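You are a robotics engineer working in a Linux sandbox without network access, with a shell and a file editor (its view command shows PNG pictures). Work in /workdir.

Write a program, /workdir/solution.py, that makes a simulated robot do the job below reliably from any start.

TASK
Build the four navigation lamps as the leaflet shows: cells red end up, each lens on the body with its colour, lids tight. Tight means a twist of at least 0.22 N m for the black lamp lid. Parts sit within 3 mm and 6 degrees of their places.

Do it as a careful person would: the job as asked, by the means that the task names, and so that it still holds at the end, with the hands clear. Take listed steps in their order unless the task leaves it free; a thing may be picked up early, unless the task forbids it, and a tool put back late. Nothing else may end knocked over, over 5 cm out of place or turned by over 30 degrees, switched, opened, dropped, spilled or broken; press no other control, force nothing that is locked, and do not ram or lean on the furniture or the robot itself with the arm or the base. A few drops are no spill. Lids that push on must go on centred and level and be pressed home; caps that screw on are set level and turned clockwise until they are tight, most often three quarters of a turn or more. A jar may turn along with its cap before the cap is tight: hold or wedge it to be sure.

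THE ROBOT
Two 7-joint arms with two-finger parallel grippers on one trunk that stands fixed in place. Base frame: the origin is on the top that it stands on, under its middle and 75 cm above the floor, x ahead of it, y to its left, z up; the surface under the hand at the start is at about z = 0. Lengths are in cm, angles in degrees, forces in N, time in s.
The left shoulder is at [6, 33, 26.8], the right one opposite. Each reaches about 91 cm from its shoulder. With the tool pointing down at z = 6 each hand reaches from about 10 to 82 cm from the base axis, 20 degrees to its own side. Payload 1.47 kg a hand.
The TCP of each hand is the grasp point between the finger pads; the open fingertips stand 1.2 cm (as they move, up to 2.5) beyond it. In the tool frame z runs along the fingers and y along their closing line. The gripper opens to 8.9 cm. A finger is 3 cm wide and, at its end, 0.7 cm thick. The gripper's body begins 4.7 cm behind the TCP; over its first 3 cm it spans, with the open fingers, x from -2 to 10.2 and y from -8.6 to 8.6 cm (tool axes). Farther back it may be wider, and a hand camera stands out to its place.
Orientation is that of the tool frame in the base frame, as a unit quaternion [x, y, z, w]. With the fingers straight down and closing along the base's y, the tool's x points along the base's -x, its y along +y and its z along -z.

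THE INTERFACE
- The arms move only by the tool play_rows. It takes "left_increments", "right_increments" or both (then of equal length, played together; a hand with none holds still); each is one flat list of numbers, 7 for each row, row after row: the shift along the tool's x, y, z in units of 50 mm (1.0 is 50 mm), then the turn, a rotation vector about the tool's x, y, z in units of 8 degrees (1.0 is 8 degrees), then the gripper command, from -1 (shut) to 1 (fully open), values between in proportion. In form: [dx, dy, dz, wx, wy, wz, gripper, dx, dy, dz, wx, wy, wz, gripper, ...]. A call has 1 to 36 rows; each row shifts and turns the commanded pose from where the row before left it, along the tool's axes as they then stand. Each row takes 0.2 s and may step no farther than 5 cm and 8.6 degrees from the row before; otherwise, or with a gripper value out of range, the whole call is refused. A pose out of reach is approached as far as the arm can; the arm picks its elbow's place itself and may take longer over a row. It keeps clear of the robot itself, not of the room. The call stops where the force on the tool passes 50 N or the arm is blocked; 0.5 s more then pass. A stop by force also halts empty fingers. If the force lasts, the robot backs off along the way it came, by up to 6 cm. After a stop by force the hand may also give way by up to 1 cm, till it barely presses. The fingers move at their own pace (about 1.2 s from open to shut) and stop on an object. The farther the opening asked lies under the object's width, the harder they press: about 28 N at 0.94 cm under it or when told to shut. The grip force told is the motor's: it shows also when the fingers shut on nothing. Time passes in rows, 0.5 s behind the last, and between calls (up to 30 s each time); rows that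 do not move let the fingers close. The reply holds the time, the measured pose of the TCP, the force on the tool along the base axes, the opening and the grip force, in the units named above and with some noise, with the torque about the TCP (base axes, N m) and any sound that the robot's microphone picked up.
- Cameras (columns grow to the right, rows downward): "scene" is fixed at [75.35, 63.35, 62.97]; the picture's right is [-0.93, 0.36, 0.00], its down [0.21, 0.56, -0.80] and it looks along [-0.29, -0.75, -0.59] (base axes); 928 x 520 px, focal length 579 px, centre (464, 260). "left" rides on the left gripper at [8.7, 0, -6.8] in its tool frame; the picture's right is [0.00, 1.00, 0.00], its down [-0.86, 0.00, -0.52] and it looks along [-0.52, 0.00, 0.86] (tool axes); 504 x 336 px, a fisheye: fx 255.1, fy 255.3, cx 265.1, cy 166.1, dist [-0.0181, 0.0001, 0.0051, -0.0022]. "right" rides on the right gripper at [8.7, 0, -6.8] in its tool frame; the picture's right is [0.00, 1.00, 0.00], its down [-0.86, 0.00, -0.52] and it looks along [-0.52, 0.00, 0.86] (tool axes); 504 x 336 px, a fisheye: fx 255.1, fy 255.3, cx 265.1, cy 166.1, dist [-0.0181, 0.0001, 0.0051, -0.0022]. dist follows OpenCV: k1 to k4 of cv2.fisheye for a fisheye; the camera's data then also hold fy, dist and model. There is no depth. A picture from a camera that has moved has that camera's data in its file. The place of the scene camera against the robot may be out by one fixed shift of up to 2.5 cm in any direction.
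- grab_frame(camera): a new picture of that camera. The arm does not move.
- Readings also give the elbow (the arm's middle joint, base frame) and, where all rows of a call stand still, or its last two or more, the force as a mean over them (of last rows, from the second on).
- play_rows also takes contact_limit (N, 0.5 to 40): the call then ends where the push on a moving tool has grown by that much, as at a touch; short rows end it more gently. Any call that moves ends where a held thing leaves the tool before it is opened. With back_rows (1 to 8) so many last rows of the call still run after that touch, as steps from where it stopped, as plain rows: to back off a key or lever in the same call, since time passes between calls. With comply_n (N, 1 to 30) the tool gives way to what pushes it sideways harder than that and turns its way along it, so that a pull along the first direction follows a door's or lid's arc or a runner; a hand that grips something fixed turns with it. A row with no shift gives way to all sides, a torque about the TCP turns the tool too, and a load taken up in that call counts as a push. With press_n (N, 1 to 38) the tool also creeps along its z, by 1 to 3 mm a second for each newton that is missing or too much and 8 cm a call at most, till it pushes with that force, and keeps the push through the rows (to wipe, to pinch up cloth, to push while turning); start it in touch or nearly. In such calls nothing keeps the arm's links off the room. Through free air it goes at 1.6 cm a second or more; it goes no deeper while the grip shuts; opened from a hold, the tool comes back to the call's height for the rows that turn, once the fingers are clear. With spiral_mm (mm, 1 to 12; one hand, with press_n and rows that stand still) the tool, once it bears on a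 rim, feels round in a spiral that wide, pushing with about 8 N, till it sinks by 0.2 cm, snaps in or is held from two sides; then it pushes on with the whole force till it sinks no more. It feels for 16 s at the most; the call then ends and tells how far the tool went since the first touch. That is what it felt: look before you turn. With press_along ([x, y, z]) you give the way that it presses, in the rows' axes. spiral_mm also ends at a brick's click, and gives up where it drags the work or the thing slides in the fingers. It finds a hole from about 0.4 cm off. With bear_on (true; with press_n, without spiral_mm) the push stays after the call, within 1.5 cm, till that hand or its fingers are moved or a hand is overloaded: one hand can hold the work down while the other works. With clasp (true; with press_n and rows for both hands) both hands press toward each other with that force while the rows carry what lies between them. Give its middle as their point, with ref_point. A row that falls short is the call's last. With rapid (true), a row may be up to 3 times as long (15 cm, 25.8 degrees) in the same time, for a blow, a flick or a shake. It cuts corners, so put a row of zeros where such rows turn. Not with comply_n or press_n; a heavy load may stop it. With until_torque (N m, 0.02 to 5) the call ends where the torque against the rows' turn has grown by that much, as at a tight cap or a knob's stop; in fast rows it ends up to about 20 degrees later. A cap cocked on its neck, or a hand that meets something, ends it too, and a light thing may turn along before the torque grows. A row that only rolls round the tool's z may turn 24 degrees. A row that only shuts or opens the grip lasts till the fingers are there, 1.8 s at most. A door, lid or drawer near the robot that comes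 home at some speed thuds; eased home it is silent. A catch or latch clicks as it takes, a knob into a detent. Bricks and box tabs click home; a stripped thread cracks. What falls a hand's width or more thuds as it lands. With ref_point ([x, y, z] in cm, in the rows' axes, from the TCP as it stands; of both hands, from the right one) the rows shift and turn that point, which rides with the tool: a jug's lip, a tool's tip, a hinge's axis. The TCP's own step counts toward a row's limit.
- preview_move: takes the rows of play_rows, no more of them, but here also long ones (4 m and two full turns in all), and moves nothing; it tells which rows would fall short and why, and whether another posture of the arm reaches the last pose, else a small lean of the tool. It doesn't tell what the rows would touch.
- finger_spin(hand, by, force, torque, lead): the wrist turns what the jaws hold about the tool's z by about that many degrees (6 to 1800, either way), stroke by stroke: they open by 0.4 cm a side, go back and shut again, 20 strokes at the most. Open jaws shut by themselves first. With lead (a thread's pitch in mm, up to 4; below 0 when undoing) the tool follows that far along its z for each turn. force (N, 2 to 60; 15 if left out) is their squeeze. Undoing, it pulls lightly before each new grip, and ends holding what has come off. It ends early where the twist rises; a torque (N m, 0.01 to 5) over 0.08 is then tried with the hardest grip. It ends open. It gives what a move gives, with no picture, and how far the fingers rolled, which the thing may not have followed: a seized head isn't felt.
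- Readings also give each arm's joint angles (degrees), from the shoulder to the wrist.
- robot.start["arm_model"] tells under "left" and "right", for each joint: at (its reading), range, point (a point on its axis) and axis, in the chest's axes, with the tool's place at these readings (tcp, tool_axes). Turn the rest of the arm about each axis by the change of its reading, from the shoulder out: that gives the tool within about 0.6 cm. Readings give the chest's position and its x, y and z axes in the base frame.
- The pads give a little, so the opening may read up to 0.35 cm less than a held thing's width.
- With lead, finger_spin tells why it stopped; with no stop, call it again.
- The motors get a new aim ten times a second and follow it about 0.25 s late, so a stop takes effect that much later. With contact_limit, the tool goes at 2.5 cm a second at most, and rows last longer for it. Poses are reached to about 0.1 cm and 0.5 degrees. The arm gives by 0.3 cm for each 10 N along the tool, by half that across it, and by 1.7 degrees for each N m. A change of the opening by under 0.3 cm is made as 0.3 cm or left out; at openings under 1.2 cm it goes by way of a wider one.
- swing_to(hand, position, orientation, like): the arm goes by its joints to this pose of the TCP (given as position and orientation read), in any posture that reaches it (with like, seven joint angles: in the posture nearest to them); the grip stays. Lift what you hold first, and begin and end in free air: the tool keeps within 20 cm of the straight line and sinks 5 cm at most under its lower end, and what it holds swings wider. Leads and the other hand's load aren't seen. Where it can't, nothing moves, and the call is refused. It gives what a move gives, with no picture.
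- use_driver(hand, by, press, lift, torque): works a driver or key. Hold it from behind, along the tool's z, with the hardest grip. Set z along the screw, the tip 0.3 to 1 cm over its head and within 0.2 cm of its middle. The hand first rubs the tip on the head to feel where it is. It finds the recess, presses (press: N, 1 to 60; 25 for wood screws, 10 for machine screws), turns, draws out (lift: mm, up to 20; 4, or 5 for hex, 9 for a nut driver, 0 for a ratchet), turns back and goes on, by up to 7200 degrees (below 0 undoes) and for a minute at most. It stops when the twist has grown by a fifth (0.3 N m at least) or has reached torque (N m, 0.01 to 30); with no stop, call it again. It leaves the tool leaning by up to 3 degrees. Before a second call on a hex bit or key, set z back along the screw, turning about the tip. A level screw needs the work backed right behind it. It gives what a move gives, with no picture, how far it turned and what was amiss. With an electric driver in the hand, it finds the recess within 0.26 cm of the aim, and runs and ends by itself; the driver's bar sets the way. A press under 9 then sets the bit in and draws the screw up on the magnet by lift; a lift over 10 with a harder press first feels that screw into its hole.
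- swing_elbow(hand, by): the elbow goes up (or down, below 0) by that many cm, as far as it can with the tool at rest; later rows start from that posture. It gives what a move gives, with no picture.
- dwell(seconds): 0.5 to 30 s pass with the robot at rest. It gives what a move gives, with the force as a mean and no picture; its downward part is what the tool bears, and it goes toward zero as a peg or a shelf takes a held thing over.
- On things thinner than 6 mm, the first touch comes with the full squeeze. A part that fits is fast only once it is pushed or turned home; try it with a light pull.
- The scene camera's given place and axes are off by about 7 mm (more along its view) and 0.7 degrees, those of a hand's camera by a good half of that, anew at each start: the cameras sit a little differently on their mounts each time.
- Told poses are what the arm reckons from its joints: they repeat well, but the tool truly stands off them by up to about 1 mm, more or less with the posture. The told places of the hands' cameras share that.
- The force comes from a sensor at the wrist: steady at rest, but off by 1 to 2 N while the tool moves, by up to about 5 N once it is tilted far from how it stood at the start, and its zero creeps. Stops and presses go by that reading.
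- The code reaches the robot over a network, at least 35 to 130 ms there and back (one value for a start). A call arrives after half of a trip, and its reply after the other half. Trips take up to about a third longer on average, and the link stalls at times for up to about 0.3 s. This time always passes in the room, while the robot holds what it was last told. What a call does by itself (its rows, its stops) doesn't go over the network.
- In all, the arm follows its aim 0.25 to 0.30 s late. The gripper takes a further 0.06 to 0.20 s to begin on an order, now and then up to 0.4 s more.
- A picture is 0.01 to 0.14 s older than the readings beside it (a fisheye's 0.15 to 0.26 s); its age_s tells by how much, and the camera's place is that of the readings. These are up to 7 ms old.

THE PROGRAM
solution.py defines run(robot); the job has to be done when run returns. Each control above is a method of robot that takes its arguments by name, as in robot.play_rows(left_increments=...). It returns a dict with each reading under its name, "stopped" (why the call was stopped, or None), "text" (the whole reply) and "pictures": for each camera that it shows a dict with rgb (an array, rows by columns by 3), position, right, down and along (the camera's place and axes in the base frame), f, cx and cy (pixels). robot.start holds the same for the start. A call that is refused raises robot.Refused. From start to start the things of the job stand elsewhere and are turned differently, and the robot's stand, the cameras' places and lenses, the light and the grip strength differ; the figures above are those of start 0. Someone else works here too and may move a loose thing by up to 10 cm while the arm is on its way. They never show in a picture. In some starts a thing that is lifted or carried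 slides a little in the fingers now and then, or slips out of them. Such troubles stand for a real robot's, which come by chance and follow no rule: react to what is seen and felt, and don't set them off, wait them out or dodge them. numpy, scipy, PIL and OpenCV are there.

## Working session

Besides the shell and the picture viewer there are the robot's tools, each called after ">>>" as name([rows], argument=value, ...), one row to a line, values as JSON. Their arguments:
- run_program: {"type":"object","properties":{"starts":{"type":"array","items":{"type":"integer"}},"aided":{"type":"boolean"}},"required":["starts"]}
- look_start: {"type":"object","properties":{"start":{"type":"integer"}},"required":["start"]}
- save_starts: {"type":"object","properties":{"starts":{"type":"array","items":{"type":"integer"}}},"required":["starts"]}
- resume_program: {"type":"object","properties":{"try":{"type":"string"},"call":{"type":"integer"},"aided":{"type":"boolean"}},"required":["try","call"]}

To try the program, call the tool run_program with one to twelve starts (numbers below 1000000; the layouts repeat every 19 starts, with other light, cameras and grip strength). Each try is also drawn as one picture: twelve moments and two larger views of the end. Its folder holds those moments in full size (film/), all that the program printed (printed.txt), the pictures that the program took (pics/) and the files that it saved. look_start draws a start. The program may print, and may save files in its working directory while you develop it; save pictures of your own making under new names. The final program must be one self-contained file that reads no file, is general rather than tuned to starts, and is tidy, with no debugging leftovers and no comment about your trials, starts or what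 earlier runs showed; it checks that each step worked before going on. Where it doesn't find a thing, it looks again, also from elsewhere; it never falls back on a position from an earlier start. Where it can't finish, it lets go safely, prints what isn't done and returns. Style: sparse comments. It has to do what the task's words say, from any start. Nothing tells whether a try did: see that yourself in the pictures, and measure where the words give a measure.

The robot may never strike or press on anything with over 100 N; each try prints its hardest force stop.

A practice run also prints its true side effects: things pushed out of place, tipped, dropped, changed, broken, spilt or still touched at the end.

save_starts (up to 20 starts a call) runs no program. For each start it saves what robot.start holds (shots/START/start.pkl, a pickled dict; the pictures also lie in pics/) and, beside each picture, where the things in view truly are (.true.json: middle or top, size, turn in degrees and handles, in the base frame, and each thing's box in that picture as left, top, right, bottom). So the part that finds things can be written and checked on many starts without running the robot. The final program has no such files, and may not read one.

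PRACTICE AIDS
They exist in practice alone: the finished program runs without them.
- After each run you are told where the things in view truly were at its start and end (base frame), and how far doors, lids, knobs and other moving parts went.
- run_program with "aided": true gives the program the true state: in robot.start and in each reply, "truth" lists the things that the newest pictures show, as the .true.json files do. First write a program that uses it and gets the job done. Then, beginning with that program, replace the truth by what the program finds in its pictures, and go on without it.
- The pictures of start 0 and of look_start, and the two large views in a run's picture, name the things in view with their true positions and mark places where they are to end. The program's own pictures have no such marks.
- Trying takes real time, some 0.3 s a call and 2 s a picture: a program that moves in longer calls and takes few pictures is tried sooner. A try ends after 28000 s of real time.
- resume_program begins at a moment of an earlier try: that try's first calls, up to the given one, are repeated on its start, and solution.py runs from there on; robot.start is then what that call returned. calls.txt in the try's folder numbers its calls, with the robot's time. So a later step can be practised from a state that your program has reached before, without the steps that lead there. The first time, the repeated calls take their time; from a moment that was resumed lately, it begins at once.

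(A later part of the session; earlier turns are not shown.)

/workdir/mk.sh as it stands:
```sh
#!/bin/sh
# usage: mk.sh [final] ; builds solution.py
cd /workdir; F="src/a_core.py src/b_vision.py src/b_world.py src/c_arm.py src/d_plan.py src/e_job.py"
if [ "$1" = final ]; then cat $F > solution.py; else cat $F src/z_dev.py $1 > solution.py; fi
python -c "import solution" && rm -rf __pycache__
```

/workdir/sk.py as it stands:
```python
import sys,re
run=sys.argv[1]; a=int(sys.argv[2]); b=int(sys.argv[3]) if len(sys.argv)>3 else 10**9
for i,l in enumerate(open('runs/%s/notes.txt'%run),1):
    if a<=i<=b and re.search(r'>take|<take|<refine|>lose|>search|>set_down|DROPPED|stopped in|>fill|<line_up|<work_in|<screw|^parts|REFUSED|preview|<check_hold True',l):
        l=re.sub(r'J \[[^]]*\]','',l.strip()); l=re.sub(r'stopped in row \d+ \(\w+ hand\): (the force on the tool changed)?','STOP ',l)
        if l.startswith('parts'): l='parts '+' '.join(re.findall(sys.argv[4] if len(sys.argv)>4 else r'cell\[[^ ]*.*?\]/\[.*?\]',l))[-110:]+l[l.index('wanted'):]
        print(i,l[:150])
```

>>> run_program(starts=[250,251,252,253,254,255,256,257,258,259,260,261])

```text
start 250: the program ran to its end; ended at 900 s after 516 calls; force stops 0; side effects: none; picture: runs/031_start250/film.png
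truly, at the start (base frame, cm): lamp rack middle [52.8, -1.8, 5.5], turned 88.0 degrees; blue cell middle [55.0, -36.5, 3.4], turned 90.0 degrees; blue cell middle [55.0, -31.5, 3.4], turned 90.0 degrees; blue cell middle [55.0, -26.5, 3.4], turned 90.0 degrees; blue cell middle [55.0, -21.5, 3.4], turned 90.0 degrees; blue cell middle [50.0, -36.5, 3.4], turned 90.0 degrees; blue cell middle [50.0, -31.5, 3.4], turned 90.0 degrees; blue cell middle [50.0, -26.5, 3.4], turned 90.0 degrees; blue cell middle [50.0, -21.5, 3.4], turned 90.0 degrees; white led ring middle [44.2, -34.0, 1.6], turned 90.0 degrees; white led ring middle [43.4, -19.5, 1.6], turned 73.0 degrees; white led ring middle [28.9, -36.4, 0.7], turned -84.0 degrees; white led ring middle [33.6, -20.6, 1.3], turned 65.0 degrees; yellow lens middle [46.5, 25.0, 3.2], turned 90.0 degrees; white lens middle [38.0, 16.2, 3.2], turned 90.0 degrees; red lens middle [25.3, 25.5, 2.3], turned -120.0 degrees
truly, at the end (base frame, cm): lamp rack middle [52.7, -1.7, 5.5], turned 88.0 degrees; yellow lens middle [47.1, -7.5, 7.5], turned 60.0 degrees; white lens middle [47.4, 4.5, 7.5], turned 90.0 degrees; red lens middle [57.1, -7.9, 7.5], turned -90.0 degrees; green lens middle [57.4, 4.1, 7.5], turned 90.0 degrees; black lamp lid middle [57.4, 4.1, 10.7], turned 179.0 degrees; black lamp lid middle [47.0, -7.5, 10.7], turned 111.0 degrees; black lamp lid middle [57.0, -7.9, 10.7], turned -160.0 degrees; black lamp lid middle [47.4, 4.5, 10.7], turned 169.0 degrees; used spark plug middle [34.0, 64.5, 4.5], turned 0.0 degrees; used spark plug middle [37.6, 64.5, 4.5], turned 0.0 degrees; cell board middle [47.5, -29.0, 1.3], turned 90.0 degrees; spark plug block middle [37.6, 64.5, 1.5], turned 0.0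 degrees; lens board middle [47.5, 25.0, 0.5], turned 90.0 degrees; plug tester hood middle [13.2, 75.0, 12.7], turned to -0.0 degrees (shut 0.0, open 100.0); spark plug tester test key middle [21.6, 77.2, 5.0], slid to -0.0 (shut 0.0, open 0.2)
truly, parts that move: plug tester hood turns from 0 (shut) to 100 (open) degrees: -0 at the start, -0 to -0 on the way, -0 at the end; spark plug tester test key slides from 0 (shut) to 2 (open) mm: -0 at the start, -0 to -0 on the way, -0 at the end
All four lamps are built.
filled 20 {'take': 21, 'search_near': 1, 'search_all': 0, 'find_rack': 0, 'lose': 1, 'set_down': 0, 'push_home': 22} slid 1 left 0 swings 22 cpu 29

start 251: the program ran to its end; ended at 906 s after 493 calls; force stops 0; side effects: none; picture: runs/031_start251/film.png
truly, at the start (base frame, cm): lamp rack middle [56.7, -2.5, 5.5], turned 88.0 degrees; blue cell middle [69.6, -33.0, 2.5], turned 88.0 degrees; blue cell middle [70.6, -28.2, 2.5], turned 76.0 degrees; blue cell middle [66.5, -24.4, 2.5], turned -45.0 degrees; blue cell middle [59.5, -21.9, 3.4], turned 90.0 degrees; blue cell middle [54.5, -36.8, 3.4], turned 90.0 degrees; blue cell middle [54.5, -31.8, 3.4], turned 90.0 degrees; blue cell middle [54.5, -26.8, 3.4], turned 90.0 degrees; blue cell middle [54.5, -21.8, 3.4], turned 90.0 degrees; white led ring middle [48.7, -34.3, 1.6], turned 90.0 degrees; white led ring middle [49.5, -21.1, 1.6], turned 99.0 degrees; white led ring middle [30.8, -28.3, 0.7], turned 57.0 degrees; white led ring middle [42.0, -21.2, 1.6], turned 17.0 degrees; yellow lens middle [51.0, 24.7, 3.2], turned 90.0 degrees; white lens middle [42.5, 15.9, 3.2], turned 90.0 degrees; red lens middle [42.5, 24.7, 3.2], turned 90.0 degrees
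truly, at the end (base frame, cm): lamp rack middle [56.6, -2.5, 5.5], turned 88.0 degrees; yellow lens middle [50.9, -8.3, 7.5], turned 59.0 degrees; white lens middle [51.4, 3.7, 7.5], turned 90.0 degrees; red lens middle [60.9, -8.7, 7.5], turned -180.0 degrees; green lens middle [61.4, 3.3, 7.5], turned 75.0 degrees; black lamp lid middle [51.4, 3.7, 10.7], turned 156.0 degrees; black lamp lid middle [50.9, -8.3, 10.7], turned 154.0 degrees; black lamp lid middle [60.9, -8.7, 10.7], turned -102.0 degrees; black lamp lid middle [61.4, 3.3, 10.7], turned -175.0 degrees; spark plug block middle [42.6, 64.5, 1.5], turned 0.0 degrees; cell board middle [52.0, -29.3, 1.3], turned 90.0 degrees; lens board middle [52.0, 24.7, 0.5], turned 90.0 degrees; plug tester hood middle [18.2, 75.0, 12.7], turned to -0.0 degrees (shut 0.0, open 100.0); spark plug tester middle [20.5, 75.0, 6.8], turned 90.0 degrees; lamp leaflet middle [26.3, 1.7, 13.3], turned 91.0 degrees
truly, parts that move: plug tester hood turns from 0 (shut) to 100 (open) degrees: -0 at the start, -0 to -0 on the way, -0 at the end
All four lamps are built.
filled 20 {'take': 20, 'search_near': 0, 'search_all': 0, 'find_rack': 0, 'lose': 0, 'set_down': 0, 'push_home': 20} slid 1 left 0 swings 20 cpu 27

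start 252: the program ran to its end; ended at 911 s after 496 calls; force stops 0; side effects: none; picture: runs/031_start252/film.png
truly, at the start (base frame, cm): lamp rack middle [57.6, 7.2, 5.5], turned -177.0 degrees; blue cell middle [69.7, -17.6, 2.5], turned -164.0 degrees; blue cell middle [60.0, -21.5, 3.4], turned 90.0 degrees; blue cell middle [66.6, -18.8, 2.5], turned -79.0 degrees; blue cell middle [60.0, -11.5, 3.4], turned 90.0 degrees; blue cell middle [55.0, -26.5, 3.4], turned 90.0 degrees; blue cell middle [55.0, -21.5, 3.4], turned 90.0 degrees; blue cell middle [55.0, -16.5, 3.4], turned 90.0 degrees; blue cell middle [55.0, -11.5, 3.4], turned 90.0 degrees; white led ring middle [49.2, -24.0, 1.6], turned 90.0 degrees; white led ring middle [49.2, -10.8, 1.6], turned 141.0 degrees; white led ring middle [42.7, -24.0, 1.6], turned 90.0 degrees; white led ring middle [33.8, -25.8, 0.7], turned 80.0 degrees; yellow lens middle [51.5, 35.0, 3.2], turned 90.0 degrees; white lens middle [40.1, 24.2, 3.2], turned 77.0 degrees; red lens middle [20.8, 35.5, 2.3], turned -58.0 degrees
truly, at the end (base frame, cm): lamp rack middle [57.5, 7.2, 5.5], turned -177.0 degrees; yellow lens middle [63.8, 2.1, 7.5], turned 60.0 degrees; white lens middle [51.8, 1.4, 7.5], turned 62.0 degrees; red lens middle [63.3, 11.9, 7.5], turned -27.0 degrees; green lens middle [51.3, 11.4, 7.5], turned 75.0 degrees; black lamp lid middle [51.8, 1.4, 10.7], turned 155.0 degrees; black lamp lid middle [51.3, 11.3, 10.7], turned 146.0 degrees; black lamp lid middle [63.3, 12.0, 10.7], turned -180.0 degrees; black lamp lid middle [63.8, 2.0, 10.7], turned 178.0 degrees; lens board middle [52.5, 35.0, 0.5], turned 90.0 degrees; lamp leaflet middle [24.2, 7.1, 13.3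], turned 89.0 degrees; cell board middle [52.5, -19.0, 1.3], turned 90.0 degrees; trolling motor tiller middle [34.4, -81.3, 5.6], turned to -35.0 degrees (shut -35.0, open 35.0)
truly, parts that move: trolling motor tiller turns from -35 (shut) to 35 (open) degrees: -35 at the start, -35 to -35 on the way, -35 at the end
All four lamps are built.
filled 20 {'take': 20, 'search_near': 0, 'search_all': 0, 'find_rack': 0, 'lose': 0, 'set_down': 0, 'push_home': 21} slid 0 left 0 swings 20 cpu 27

start 253: the program ran to its end; ended at 942 s after 510 calls; force stops 0; side effects: none; picture: runs/031_start253/film.png
truly, at the start (base frame, cm): lamp rack middle [56.5, 3.2, 5.5], turned 92.0 degrees; blue cell middle [60.0, -31.5, 3.4], turned 90.0 degrees; blue cell middle [60.0, -26.5, 3.4], turned 90.0 degrees; blue cell middle [69.4, -21.8, 2.5], turned -153.0 degrees; blue cell middle [60.0, -16.5, 3.4], turned 90.0 degrees; blue cell middle [55.0, -31.5, 3.4], turned 90.0 degrees; blue cell middle [55.0, -26.5, 3.4], turned 90.0 degrees; blue cell middle [55.0, -21.5, 3.4], turned 90.0 degrees; blue cell middle [55.0, -16.5, 3.4], turned 90.0 degrees; white led ring middle [49.2, -29.0, 1.6], turned 90.0 degrees; white led ring middle [49.2, -19.0, 1.6], turned 90.0 degrees; white led ring middle [34.1, -30.9, 0.7], turned -3.0 degrees; white led ring middle [40.2, -12.8, 1.6], turned 85.0 degrees; yellow lens middle [51.5, 30.0, 3.2], turned 90.0 degrees; white lens middle [43.0, 21.2, 3.2], turned 90.0 degrees; red lens middle [43.0, 30.0, 3.2], turned 90.0 degrees
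truly, at the end (base frame, cm): lamp rack middle [56.5, 3.2, 5.5], turned 92.0 degrees; yellow lens middle [51.2, -3.0, 7.5], turned 60.0 degrees; white lens middle [50.8, 9.1, 7.5], turned 75.0 degrees; red lens middle [61.3, -2.6, 7.5], turned 60.0 degrees; green lens middle [60.8, 9.3, 7.5], turned 75.0 degrees; black lamp lid middle [60.8, 9.4, 10.7], turned 154.0 degrees; black lamp lid middle [50.8, 9.0, 10.7], turned 161.0 degrees; black lamp lid middle [51.2, -3.0, 10.7], turned 176.0 degrees; black lamp lid middle [61.2, -2.6, 10.7], turned 152.0 degrees; lens board middle [52.5, 30.0, 0.5], turned 90.0 degrees; used spark plug middle [39.0, 69.5, 4.5], turned 0.0 degrees; used spark plug middle [42.6, 69.5, 4.5], turned 0.0 degrees; cell board middle [52.5, -24.0, 1.3], turned 90.0 degrees; spark plug block middle [42.6, 69.5, 1.5], turned 0.0 degrees; lamp leaflet middle [26.1, -4.8, 13.3], turned 90.0 degrees; plug tester hood middle [18.2, 80.0, 12.7], turned to -0.0 degrees (shut 0.0, open 100.0)
truly, parts that move: plug tester hood turns from 0 (shut) to 100 (open) degrees: -0 at the start, -0 to -0 on the way, -0 at the end
All four lamps are built.
filled 20 {'take': 21, 'search_near': 0, 'search_all': 0, 'find_rack': 0, 'lose': 0, 'set_down': 1, 'push_home': 20} slid 0 left 0 swings 21 cpu 28

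start 254: the program ran to its end; ended at 932 s after 507 calls; force stops 0; side effects: none; picture: runs/031_start254/film.png
truly, at the start (base frame, cm): lamp rack middle [57.2, -7.3, 5.5], turned 90.0 degrees; blue cell middle [60.0, -41.5, 3.4], turned 90.0 degrees; blue cell middle [60.0, -36.5, 3.4], turned 90.0 degrees; blue cell middle [60.0, -31.5, 3.4], turned 90.0 degrees; blue cell middle [60.0, -26.5, 3.4], turned 90.0 degrees; blue cell middle [55.0, -41.5, 3.4], turned 90.0 degrees; blue cell middle [55.0, -36.5, 3.4], turned 90.0 degrees; blue cell middle [55.0, -31.5, 3.4], turned 90.0 degrees; blue cell middle [58.1, -22.4, 3.4], turned 85.0 degrees; white led ring middle [49.2, -39.0, 1.6], turned 90.0 degrees; white led ring middle [49.2, -29.0, 1.6], turned 90.0 degrees; white led ring middle [42.7, -39.0, 1.6], turned 90.0 degrees; white led ring middle [38.4, -27.1, 1.2], turned -36.0 degrees; yellow lens middle [51.5, 20.0, 3.2], turned 90.0 degrees; white lens middle [40.3, 13.6, 3.2], turned 176.0 degrees; red lens middle [27.5, 28.5, 2.3], turned 53.0 degrees
truly, at the end (base frame, cm): lamp rack middle [57.2, -7.3, 5.5], turned 90.0 degrees; yellow lens middle [51.7, -13.3, 7.5], turned 60.0 degrees; white lens middle [51.7, -1.2, 7.5], turned 176.0 degrees; red lens middle [61.6, -13.3, 7.5], turned -112.0 degrees; green lens middle [61.7, -1.3, 7.5], turned 90.0 degrees; black lamp lid middle [61.7, -13.3, 10.7], turned 138.0 degrees; black lamp lid middle [51.7, -1.3, 10.7], turned 161.0 degrees; black lamp lid middle [51.7, -13.3, 10.7], turned 118.0 degrees; black lamp lid middle [61.7, -1.3, 10.7], turned -179.0 degrees; used spark plug middle [39.0, 59.5, 4.5], turned 0.0 degrees; used spark plug middle [42.6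, 59.5, 4.5], turned 0.0 degrees; spark plug block middle [42.6, 59.5, 1.5], turned 0.0 degrees; plug tester hood middle [18.2, 70.0, 12.7], turned to -0.0 degrees (shut 0.0, open 100.0); cell board middle [52.5, -34.0, 1.3], turned 90.0 degrees; spark plug tester test key middle [26.6, 72.2, 5.0], slid to -0.0 (shut 0.0, open 0.2); spark plug tester middle [20.5, 70.0, 6.8], turned 90.0 degrees
truly, parts that move: plug tester hood turns from 0 (shut) to 100 (open) degrees: -0 at the start, -0 to -0 on the way, -0 at the end; spark plug tester test key slides from 0 (shut) to 2 (open) mm: -0 at the start, -0 to -0 on the way, -0 at the end
All four lamps are built.
filled 20 {'take': 21, 'search_near': 0, 'search_all': 0, 'find_rack': 0, 'lose': 0, 'set_down': 1, 'push_home': 20} slid 0 left 0 swings 19 cpu 28

start 255: the program ran to its end; ended at 987 s after 552 calls; force stops 0; side effects: none; picture: runs/031_start255/film.png
truly, at the start (base frame, cm): lamp rack middle [60.9, -1.8, 5.5], turned 87.0 degrees; blue cell middle [60.0, -36.5, 3.4], turned 90.0 degrees; blue cell middle [60.0, -31.5, 3.4], turned 90.0 degrees; blue cell middle [60.0, -26.5, 3.4], turned 90.0 degrees; blue cell middle [60.0, -21.5, 3.4], turned 90.0 degrees; blue cell middle [55.0, -36.5, 3.4], turned 90.0 degrees; blue cell middle [55.0, -31.5, 3.4], turned 90.0 degrees; blue cell middle [55.0, -26.5, 3.4], turned 90.0 degrees; blue cell middle [55.0, -21.5, 3.4], turned 90.0 degrees; white led ring middle [49.2, -34.0, 1.6], turned 90.0 degrees; white led ring middle [49.1, -22.2, 1.6], turned -139.0 degrees; white led ring middle [41.7, -17.5, 1.6], turned 29.0 degrees; white led ring middle [42.7, -24.0, 1.6], turned 90.0 degrees; yellow lens middle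 [51.5, 25.0, 3.2], turned 90.0 degrees; white lens middle [38.9, 12.1, 2.8], turned -44.0 degrees; red lens middle [43.0, 25.0, 3.2], turned 90.0 degrees
truly, at the end (base frame, cm): lamp rack middle [60.9, -1.7, 5.5], turned 87.0 degrees; yellow lens middle [55.1, -7.4, 7.5], turned 58.0 degrees; white lens middle [55.7, 4.5, 7.5], turned -104.0 degrees; red lens middle [65.1, -8.0, 7.5], turned 180.0 degrees; green lens middle [65.7, 4.0, 7.5], turned 75.0 degrees; black lamp lid middle [65.7, 4.0, 10.7], turned 170.0 degrees; black lamp lid middle [55.1, -7.4, 10.7], turned 161.0 degrees; black lamp lid middle [55.7, 4.5, 10.7], turned -174.0 degrees; black lamp lid middle [65.1, -8.0, 10.7], turned 140.0 degrees; used spark plug middle [42.6, 64.5, 4.5], turned 0.0 degrees; spark plug block middle [42.6, 64.5, 1.5], turned 0.0 degrees; cell board middle [52.5, -29.0, 1.3], turned 90.0 degrees; lens board middle [52.5, 25.0, 0.5], turned 90.0 degrees; plug tester hood middle [18.2, 75.0, 12.7], turned to -0.0 degrees (shut 0.0, open 100.0); spark plug tester test key middle [26.6, 77.2, 5.0], slid to -0.0 (shut 0.0, open 0.2); spark plug tester middle [20.5, 75.0, 6.8], turned 90.0 degrees
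truly, parts that move: plug tester hood turns from 0 (shut) to 100 (open) degrees: -0 at the start, -0 to -0 on the way, -0 at the end; spark plug tester test key slides from 0 (shut) to 2 (open) mm: -0 at the start, -0 to -0 on the way, -0 at the end
All four lamps are built.
filled 20 {'take': 23, 'search_near': 0, 'search_all': 0, 'find_rack': 0, 'lose': 0, 'set_down': 3, 'push_home': 21} slid 0 left 0 swings 23 cpu 30

start 256: the program ran to its end; ended at 926 s after 516 calls; force stops 0; side effects: none; picture: runs/031_start256/film.png
truly, at the start (base frame, cm): lamp rack middle [54.5, -2.7, 5.5], turned 86.0 degrees; blue cell middle [70.7, -32.5, 2.5], turned -94.0 degrees; blue cell middle [60.0, -31.5, 3.4], turned 90.0 degrees; blue cell middle [60.0, -26.5, 3.4], turned 90.0 degrees; blue cell middle [60.0, -21.5, 3.4], turned 90.0 degrees; blue cell middle [55.0, -36.5, 3.4], turned 90.0 degrees; blue cell middle [55.0, -31.5, 3.4], turned 90.0 degrees; blue cell middle [55.0, -26.5, 3.4], turned 90.0 degrees; blue cell middle [49.6, -18.5, 3.4], turned 26.0 degrees; white led ring middle [49.2, -34.0, 1.6], turned 90.0 degrees; white led ring middle [49.2, -24.0, 1.6], turned 90.0 degrees; white led ring middle [38.8, -16.8, 1.3], turned -43.0 degrees; white led ring middle [33.8, -29.6, 0.7], turned -74.0 degrees; yellow lens middle [51.5, 25.0, 3.2], turned 90.0 degrees; white lens middle [40.2, 15.5, 3.2], turned 91.0 degrees; red lens middle [33.4, 26.2, 2.3], turned -27.0 degrees
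truly, at the end (base frame, cm): lamp rack middle [54.5, -2.7, 5.5], turned 86.0 degrees; yellow lens middle [48.6, -8.4, 7.5], turned 59.0 degrees; white lens middle [49.4, 3.6, 7.5], turned 91.0 degrees; red lens middle [58.6, -9.0, 7.5], turned -56.0 degrees; green lens middle [59.4, 3.0, 7.5], turned 75.0 degrees; black lamp lid middle [59.4, 2.9, 10.7], turned -170.0 degrees; black lamp lid middle [49.4, 3.7, 10.7], turned 158.0 degrees; black lamp lid middle [58.6, -9.0, 10.7], turned 168.0 degrees; black lamp lid middle [48.6, -8.3, 10.7], turned 153.0 degrees; spark plug block middle [42.6, 64.5, 1.5], turned 0.0 degrees; cell board middle [52.5, -29.0, 1.3], turned 90.0 degrees; lens board middle [52.5, 25.0, 0.5], turned 90.0 degrees; plug tester hood middle [18.2, 75.0, 12.7], turned to -0.0 degrees (shut 0.0, open 100.0); spark plug tester test key middle [26.6, 77.2, 5.0], slid to -0.0 (shut 0.0, open 0.2); spark plug tester middle [20.5, 75.0, 6.8], turned 90.0 degrees; lamp leaflet middle [24.5, -2.5, 13.3], turned 90.0 degrees
truly, parts that move: plug tester hood turns from 0 (shut) to 100 (open) degrees: -0 at the start, -0 to -0 on the way, -0 at the end; spark plug tester test key slides from 0 (shut) to 2 (open) mm: -0 at the start, -0 to -0 on the way, -0 at the end
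All four lamps are built.
filled 20 {'take': 21, 'search_near': 1, 'search_all': 0, 'find_rack': 0, 'lose': 0, 'set_down': 0, 'push_home': 22} slid 1 left 0 swings 22 cpu 29

start 257: the program ran to its end; ended at 953 s after 530 calls; force stops 0; side effects: none; picture: runs/031_start257/film.png
truly, at the start (base frame, cm): lamp rack middle [56.0, 7.5, 5.5], turned 90.0 degrees; blue cell middle [60.0, -26.5, 3.4], turned 90.0 degrees; blue cell middle [69.1, -20.7, 2.5], turned -170.0 degrees; blue cell middle [68.6, -16.0, 0.7], turned 88.0 degrees; blue cell middle [60.0, -11.5, 3.4], turned 90.0 degrees; blue cell middle [55.0, -26.5, 3.4], turned 90.0 degrees; blue cell middle [55.0, -21.5, 3.4], turned 90.0 degrees; blue cell middle [55.0, -16.5, 3.4], turned 90.0 degrees; blue cell middle [57.6, -7.8, 3.4], turned 33.0 degrees; white led ring middle [49.2, -24.0, 1.6], turned 90.0 degrees; white led ring middle [48.4, -12.3, 1.6], turned -175.0 degrees; white led ring middle [30.7, -24.2, 0.7], turned 114.0 degrees; white led ring middle [34.1, -18.0, 0.7], turned 89.0 degrees; yellow lens middle [51.5, 35.0, 3.2], turned 90.0 degrees; white lens middle [43.0, 26.2, 3.2], turned 90.0 degrees; red lens middle [43.0, 35.0, 3.2], turned 90.0 degrees
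truly, at the end (base frame, cm): lamp rack middle [56.0, 7.5, 5.5], turned 90.0 degrees; yellow lens middle [50.5, 1.5, 7.5], turned 60.0 degrees; white lens middle [50.5, 13.5, 7.5], turned 75.0 degrees; red lens middle [60.5, 1.6, 7.5], turned 60.0 degrees; green lens middle [60.5, 13.5, 7.5], turned 159.0 degrees; black lamp lid middle [50.5, 1.5, 10.7], turned 148.0 degrees; black lamp lid middle [50.5, 13.5, 10.7], turned 156.0 degrees; black lamp lid middle [60.5, 13.5, 10.7], turned -121.0 degrees; black lamp lid middle [60.5, 1.5, 10.7], turned 178.0 degrees; lens board middle [52.5, 35.0, 0.5], turned 90.0 degrees; lamp leaflet middle [26.6, 7.8, 13.3], turned 90.0 degrees; cell board middle [52.5, -19.0, 1.3], turned 90.0 degrees; trolling motor tiller middle [34.4, -81.3, 5.6], turned to -35.0 degrees (shut -35.0, open 35.0)
truly, parts that move: trolling motor tiller turns from -35 (shut) to 35 (open) degrees: -35 at the start, -35 to -35 on the way, -35 at the end
All four lamps are built.
filled 20 {'take': 22, 'search_near': 0, 'search_all': 0, 'find_rack': 0, 'lose': 0, 'set_down': 2, 'push_home': 23} slid 1 left 0 swings 19 cpu 36

start 258: the program ran to its end; ended at 938 s after 526 calls; force stops 0; side effects: none; picture: runs/031_start258/film.png
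truly, at the start (base frame, cm): lamp rack middle [50.5, 2.3, 5.5], turned 89.0 degrees; blue cell middle [64.1, -29.5, 2.5], turned 125.0 degrees; blue cell middle [55.0, -26.5, 3.4], turned 90.0 degrees; blue cell middle [55.0, -21.5, 3.4], turned 90.0 degrees; blue cell middle [55.0, -16.5, 3.4], turned 90.0 degrees; blue cell middle [50.0, -31.5, 3.4], turned 90.0 degrees; blue cell middle [50.0, -26.5, 3.4], turned 90.0 degrees; blue cell middle [50.0, -21.5, 3.4], turned 90.0 degrees; blue cell middle [50.0, -16.5, 3.4], turned 90.0 degrees; white led ring middle [44.2, -29.0, 1.6], turned 90.0 degrees; white led ring middle [44.2, -19.0, 1.6], turned 90.0 degrees; white led ring middle [29.9, -34.2, 0.7], turned -30.0 degrees; white led ring middle [26.4, -27.2, 0.7], turned 42.0 degrees; yellow lens middle [46.5, 30.0, 3.2], turned 90.0 degrees; white lens middle [33.2, 18.1, 2.8], turned 146.0 degrees; red lens middle [38.0, 30.0, 3.2], turned 90.0 degrees
truly, at the end (base frame, cm): lamp rack middle [50.4, 2.4, 5.5], turned 90.0 degrees; yellow lens middle [44.9, -3.7, 7.5], turned 46.0 degrees; white lens middle [45.0, 8.3, 7.5], turned 87.0 degrees; red lens middle [55.0, -3.6, 7.5], turned 60.0 degrees; green lens middle [55.0, 8.3, 7.5], turned 75.0 degrees; black lamp lid middle [45.0, 8.4, 10.7], turned 178.0 degrees; black lamp lid middle [44.9, -3.6, 10.7], turned 143.0 degrees; black lamp lid middle [55.0, 8.3, 10.7], turned -174.0 degrees; black lamp lid middle [54.9, -3.7, 10.7], turned 151.0 degrees; lens board middle [47.5, 30.0, 0.5], turned 90.0 degrees; cell board middle [47.5, -24.0, 1.3], turned 90.0 degrees; spark plug block middle [37.6, 69.5, 1.5], turned 0.0 degrees; plug tester hood middle [13.2, 80.0, 12.7], turned to -0.0 degrees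 (shut 0.0, open 100.0)
truly, parts that move: plug tester hood turns from 0 (shut) to 100 (open) degrees: -0 at the start, -0 to -0 on the way, -0 at the end
All four lamps are built.
filled 20 {'take': 21, 'search_near': 1, 'search_all': 0, 'find_rack': 0, 'lose': 0, 'set_down': 0, 'push_home': 21} slid 1 left 1 swings 26 cpu 29

start 259: the program ran to its end; ended at 951 s after 536 calls; force stops 0; side effects: none; picture: runs/031_start259/film.png
truly, at the start (base frame, cm): lamp rack middle [56.3, -7.6, 5.5], turned 88.0 degrees; blue cell middle [60.0, -41.5, 3.4], turned 90.0 degrees; blue cell middle [60.0, -36.5, 3.4], turned 90.0 degrees; blue cell middle [60.0, -31.5, 3.4], turned 90.0 degrees; blue cell middle [60.0, -26.5, 3.4], turned 90.0 degrees; blue cell middle [55.0, -41.5, 3.4], turned 90.0 degrees; blue cell middle [55.0, -36.5, 3.4], turned 90.0 degrees; blue cell middle [55.0, -31.5, 3.4], turned 90.0 degrees; blue cell middle [49.7, -22.3, 3.4], turned -153.0 degrees; white led ring middle [49.2, -39.0, 1.6], turned 90.0 degrees; white led ring middle [49.8, -27.1, 1.6], turned -170.0 degrees; white led ring middle [32.7, -36.5, 0.7], turned -70.0 degrees; white led ring middle [38.9, -22.7, 1.4], turned -41.0 degrees; yellow lens middle [51.5, 20.0, 3.2], turned 90.0 degrees; white lens middle [43.9, 10.5, 3.2], turned 17.0 degrees; red lens middle [43.0, 20.0, 3.2], turned 90.0 degrees
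truly, at the end (base frame, cm): lamp rack middle [56.3, -7.6, 5.5], turned 88.0 degrees; yellow lens middle [50.6, -13.4, 7.5], turned 60.0 degrees; white lens middle [51.0, -1.4, 7.5], turned 18.0 degrees; red lens middle [60.5, -13.8, 7.5], turned -45.0 degrees; green lens middle [61.0, -1.7, 7.5], turned -151.0 degrees; black lamp lid middle [60.5, -13.8, 10.7], turned 165.0 degrees; black lamp lid middle [51.0, -1.4, 10.7], turned 177.0 degrees; black lamp lid middle [61.0, -1.8, 10.7], turned -102.0 degrees; black lamp lid middle [50.5, -13.4, 10.7], turned 176.0 degrees; spark plug block middle [42.6, 59.5, 1.5], turned 0.0 degrees; plug tester hood middle [18.2, 70.0, 12.7], turned to -0.0 degrees (shut 0.0, open 100.0); cell board middle [52.5, -34.0, 1.3], turned 90.0 degrees; spark plug tester test key middle [26.6, 72.2, 5.0], slid to -0.0 (shut 0.0, open 0.2); lamp leaflet middle [24.7, -9.3, 13.3], turned 90.0 degrees; spark plug tester middle [20.5, 70.0, 6.8], turned 90.0 degrees; lens board middle [52.5, 20.0, 0.5], turned 90.0 degrees
truly, parts that move: plug tester hood turns from 0 (shut) to 100 (open) degrees: -0 at the start, -0 to -0 on the way, -0 at the end; spark plug tester test key slides from 0 (shut) to 2 (open) mm: -0 at the start, -0 to -0 on the way, -0 at the end
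All four lamps are built.
filled 20 {'take': 22, 'search_near': 1, 'search_all': 0, 'find_rack': 0, 'lose': 1, 'set_down': 1, 'push_home': 21} slid 1 left 0 swings 23 cpu 30

start 260: the program ran to its end; ended at 970 s after 520 calls; force stops 0; side effects: none; picture: runs/031_start260/film.png
truly, at the start (base frame, cm): lamp rack middle [51.7, -3.3, 5.5], turned 93.0 degrees; blue cell middle [55.0, -36.5, 3.4], turned 90.0 degrees; blue cell middle [64.1, -30.0, 0.7], turned 91.0 degrees; blue cell middle [55.0, -26.5, 3.4], turned 90.0 degrees; blue cell middle [55.0, -21.5, 3.4], turned 90.0 degrees; blue cell middle [50.0, -36.5, 3.4], turned 90.0 degrees; blue cell middle [50.0, -31.5, 3.4], turned 90.0 degrees; blue cell middle [50.0, -26.5, 3.4], turned 90.0 degrees; blue cell middle [50.0, -21.5, 3.4], turned 90.0 degrees; white led ring middle [44.2, -34.0, 1.6], turned 90.0 degrees; white led ring middle [45.2, -22.1, 1.6], turned -67.0 degrees; white led ring middle [27.1, -35.0, 0.7], turned 104.0 degrees; white led ring middle [37.6, -21.1, 1.6], turned -33.0 degrees; yellow lens middle [46.5, 25.0, 3.2], turned 90.0 degrees; white lens middle [38.0, 16.2, 3.2], turned 90.0 degrees; red lens middle [38.0, 25.0, 3.2], turned 90.0 degrees
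truly, at the end (base frame, cm): lamp rack middle [51.6, -3.3, 5.5], turned 93.0 degrees; yellow lens middle [46.5, -9.6, 7.5], turned 60.0 degrees; white lens middle [45.8, 2.4, 7.5], turned 75.0 degrees; red lens middle [56.5, -9.0, 7.5], turned 60.0 degrees; green lens middle [55.8, 3.0, 7.5], turned 90.0 degrees; black lamp lid middle [46.5, -9.6, 10.7], turned 154.0 degrees; black lamp lid middle [45.8, 2.4, 10.7], turned 163.0 degrees; black lamp lid middle [56.5, -9.0, 10.7], turned 53.0 degrees; black lamp lid middle [55.8, 3.0, 10.7], turned 167.0 degrees; used spark plug middle [34.0, 64.5, 4.5], turned 0.0 degrees; used spark plug middle [37.6, 64.5, 4.5], turned 0.0 degrees; cell board middle [47.5, -29.0, 1.3], turned 90.0 degrees; spark plug block middle [37.6, 64.5, 1.5], turned 0.0 degrees; lens board middle [47.5, 25.0, 0.5], turned 90.0 degrees; plug tester hood middle [13.2, 75.0, 12.7], turned to -0.0 degrees (shut 0.0, open 100.0); lamp leaflet middle [19.4, -6.1, 13.3], turned 90.0 degrees
truly, parts that move: plug tester hood turns from 0 (shut) to 100 (open) degrees: -0 at the start, -0 to -0 on the way, -0 at the end
All four lamps are built.
filled 20 {'take': 22, 'search_near': 0, 'search_all': 0, 'find_rack': 0, 'lose': 0, 'set_down': 2, 'push_home': 20} slid 0 left 0 swings 20 cpu 39

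start 261: the program ran to its end; ended at 940 s after 501 calls; force stops 0; side effects: none; picture: runs/031_start261/film.png
truly, at the start (base frame, cm): lamp rack middle [54.7, -2.8, 5.5], turned 91.0 degrees; blue cell middle [60.0, -36.5, 3.4], turned 90.0 degrees; blue cell middle [60.0, -31.5, 3.4], turned 90.0 degrees; blue cell middle [60.0, -26.5, 3.4], turned 90.0 degrees; blue cell middle [60.0, -21.5, 3.4], turned 90.0 degrees; blue cell middle [55.0, -36.5, 3.4], turned 90.0 degrees; blue cell middle [55.0, -31.5, 3.4], turned 90.0 degrees; blue cell middle [55.0, -26.5, 3.4], turned 90.0 degrees; blue cell middle [53.8, -17.3, 3.4], turned 20.0 degrees; white led ring middle [49.2, -34.0, 1.6], turned 90.0 degrees; white led ring middle [50.4, -22.9, 1.6], turned -143.0 degrees; white led ring middle [32.5, -34.9, 0.7], turned -167.0 degrees; white led ring middle [42.2, -20.4, 1.6], turned 114.0 degrees; yellow lens middle [51.5, 25.0, 3.2], turned 90.0 degrees; white lens middle [39.5, 15.4, 3.2], turned 65.0 degrees; red lens middle [43.0, 25.0, 3.2], turned 90.0 degrees
truly, at the end (base frame, cm): lamp rack middle [54.7, -2.7, 5.5], turned 91.0 degrees; yellow lens middle [49.3, -8.8, 7.5], turned 60.0 degrees; white lens middle [49.1, 3.2, 7.5], turned 65.0 degrees; red lens middle [59.3, -8.7, 7.5], turned 165.0 degrees; green lens middle [59.2, 3.3, 7.5], turned 75.0 degrees; black lamp lid middle [59.2, -8.7, 10.7], turned 156.0 degrees; black lamp lid middle [59.1, 3.3, 10.7], turned -174.0 degrees; black lamp lid middle [49.1, 3.2, 10.7], turned -14.0 degrees; black lamp lid middle [49.2, -8.8, 10.7], turned 157.0 degrees; used spark plug middle [39.0, 64.5, 4.5], turned 0.0 degrees; used spark plug middle [42.6, 64.5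, 4.5], turned 0.0 degrees; spark plug block middle [42.6, 64.5, 1.5], turned 0.0 degrees; cell board middle [52.5, -29.0, 1.3], turned 90.0 degrees; lens board middle [52.5, 25.0, 0.5], turned 90.0 degrees; plug tester hood middle [18.2, 75.0, 12.7], turned to -0.0 degrees (shut 0.0, open 100.0); spark plug tester test key middle [26.6, 77.2, 5.0], slid to -0.0 (shut 0.0, open 0.2)
truly, parts that move: plug tester hood turns from 0 (shut) to 100 (open) degrees: -0 at the start, -0 to -0 on the way, -0 at the end; spark plug tester test key slides from 0 (shut) to 2 (open) mm: -0 at the start, -0 to -0 on the way, -0 at the end
All four lamps are built.
filled 20 {'take': 21, 'search_near': 1, 'search_all': 0, 'find_rack': 0, 'lose': 1, 'set_down': 0, 'push_home': 20} slid 3 left 0 swings 14 cpu 27
```

```bash
cd /workdir && cp -r src src_031 && for s in 250 259 261 256 258; do echo == $s; n=$(grep -n ">search_near" runs/031_start$s/notes.txt | head -1 | cut -d: -f1); python sk.py 031_start$s $((n-14)) $((n+12)) 'xxx' | cut -c1-160; done; grep -h -o "stopped.*torque asked[^[]*" runs/031_*/notes.txt | sed 's/[0-9.]\+/N/g' | sort | uniq -c; grep -h "fits confirm" runs/031_*/notes.txt | grep -o " n [0-9]* held" | sort | uniq -c
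```

```text
== 250
879 >lose ((left lid[46.49, 33.83, 1.53]/[-0.032, 0.055, 0.998] P[46.43, 33.93, 3.36] y120 l4 7.20 0))
880 >search_near (left [46.49, 33.83, 1.53])
887 parts wanted []
889 <take False
890 >take ((left lid[41.11, 31.9, 1.42]/[-0.043, -0.041, 0.998] P[41.03, 31.82, 3.26] y-135 l3 7.20 0))
== 259
515 >lose ((right ring[32.77, -36.39, 0.7]/[-0.0, -0.0, 1.0] P[32.82, -36.36, 2.98] y180 l14 5.58 0))
516 >search_near (right [32.77, -36.39, 0.7])
526 parts wanted []
528 <take False
== 261
859 >lose ((left lid[60.06, 24.98, 1.56]/[-0.005, 0.012, 1.0] P[60.05, 25.0, 3.4] y165 l1 7.20 0))
860 >search_near (left [60.06, 24.98, 1.56])
867 parts wanted []
869 <take False
870 >take ((left lid[60.21, 34.46, 1.63]/[-0.011, 0.021, 1.0] P[60.19, 34.5, 3.46] y180 l1 7.20 0))
== 256
200 #120 r t211 P[58.62, -7.97, 8.23] y-94 l1 err [-0.03 -0.04  0.17] w 1.39 F [ 1.  -0.9  0.9]  STOP  by as much as was asked; the commanded pose now lie
201 <work_in True
207 >fill ((cell 3 1))
208 >take ((right cell[70.63, -32.37, 2.35]/[-0.01, -0.015, 1.0] P[70.59, -32.43, 6.34] y180 l1 3.16 0))
211 >search_near (right [49.08, -33.95, 1.52])
218 parts wanted []
219 <take False
220 >take ((right cell[70.63, -32.37, 2.35]/[-0.01, -0.015, 1.0] P[70.59, -32.43, 6.34] y180 l1 3.16 0))
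== 258
412 <refine ring[44.16, -29.01, 1.58]/[0.0, 0.0, 1.0]
418 <refine ring[44.16, -29.02, 1.6]/[0.0, 0.0, 1.0]
421 <take True
424 #223 r t368 P[47.95, -15.58, 15.21] y-169 l0 err [ -7.02 -23.83   0.04] w 0.00 F [0.2 0.  0.3]  STOP the held thing left the tool; the commanded pose 
426 >search_near (right [47.95, -15.58, 15.21])
433 parts wanted []
434 >take ((right ring[29.82, -34.25, 0.54]/[0.049, 0.011, 0.999] P[29.91, -34.22, 2.85] y180 l15 5.58 0))
    144  n 1 held
```

View /workdir/runs/031_start258/film.png

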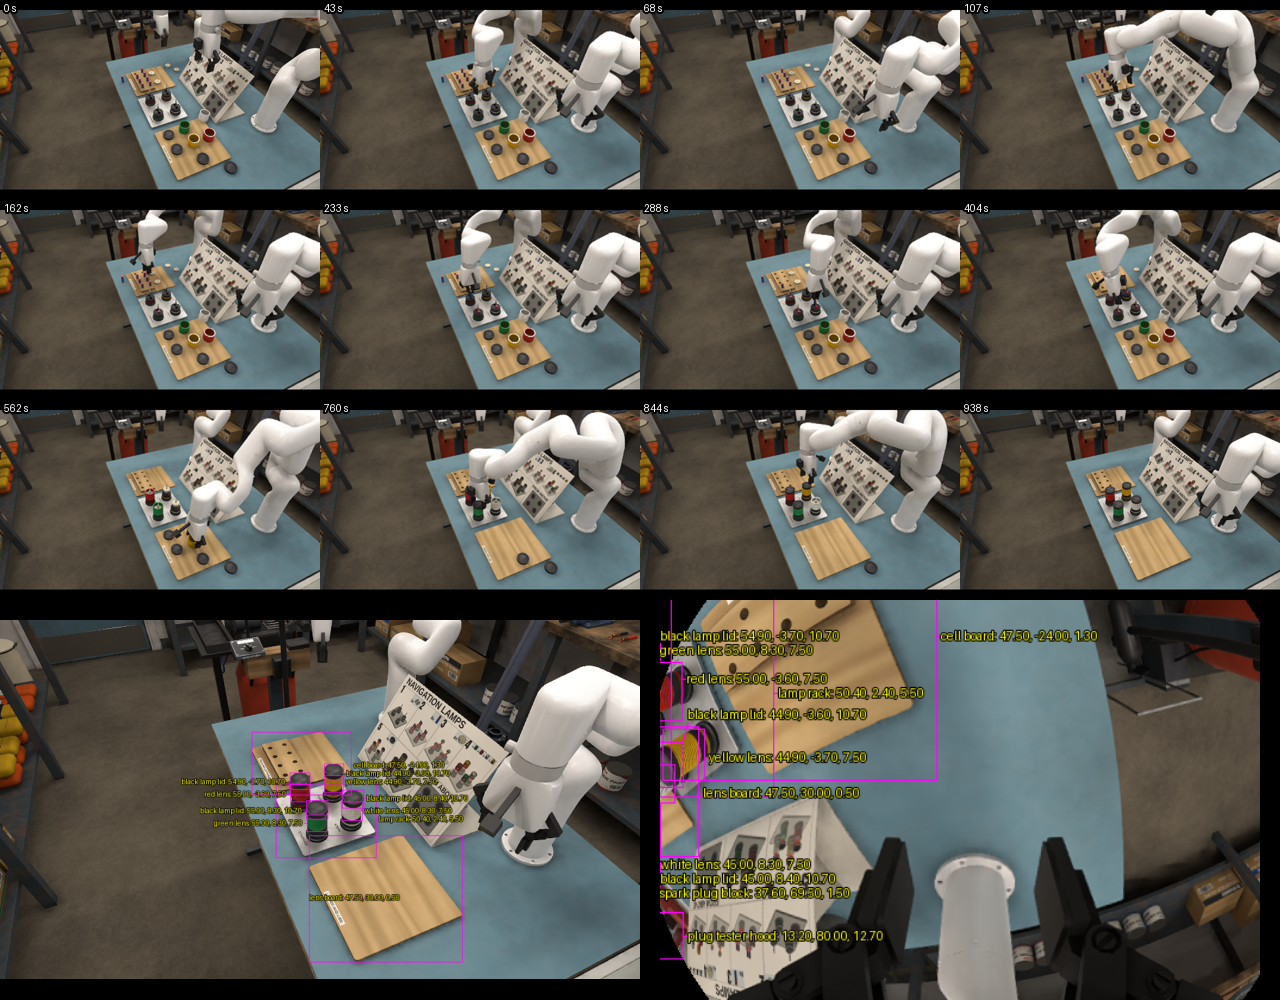

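```bash
cd /workdir && grep -h "fingers rolled" runs/031_*/notes.txt | sed 's/.*J \[[^]]*\]//' | sed 's/[0-9][0-9.]*/N/g' | sort | uniq -c | cut -c1-400; grep -h "fingers rolled" runs/031_start250/notes.txt | sed 's/.*J \[[^]]*\]//' | cut -c1-400 | head -2; grep -h "<screw" runs/031_*/notes.txt | sort | uniq -c; ./mk.sh src/x_drop2.py
```

```text
     48  the twist at the wrist rose to the torque asked for ['fingers rolled: N', 'strokes: N']
 the twist at the wrist rose to the torque asked for ['fingers rolled: 242.0', 'strokes: 4']
 the twist at the wrist rose to the torque asked for ['fingers rolled: 252.0', 'strokes: 4']
     48   <screw True
```

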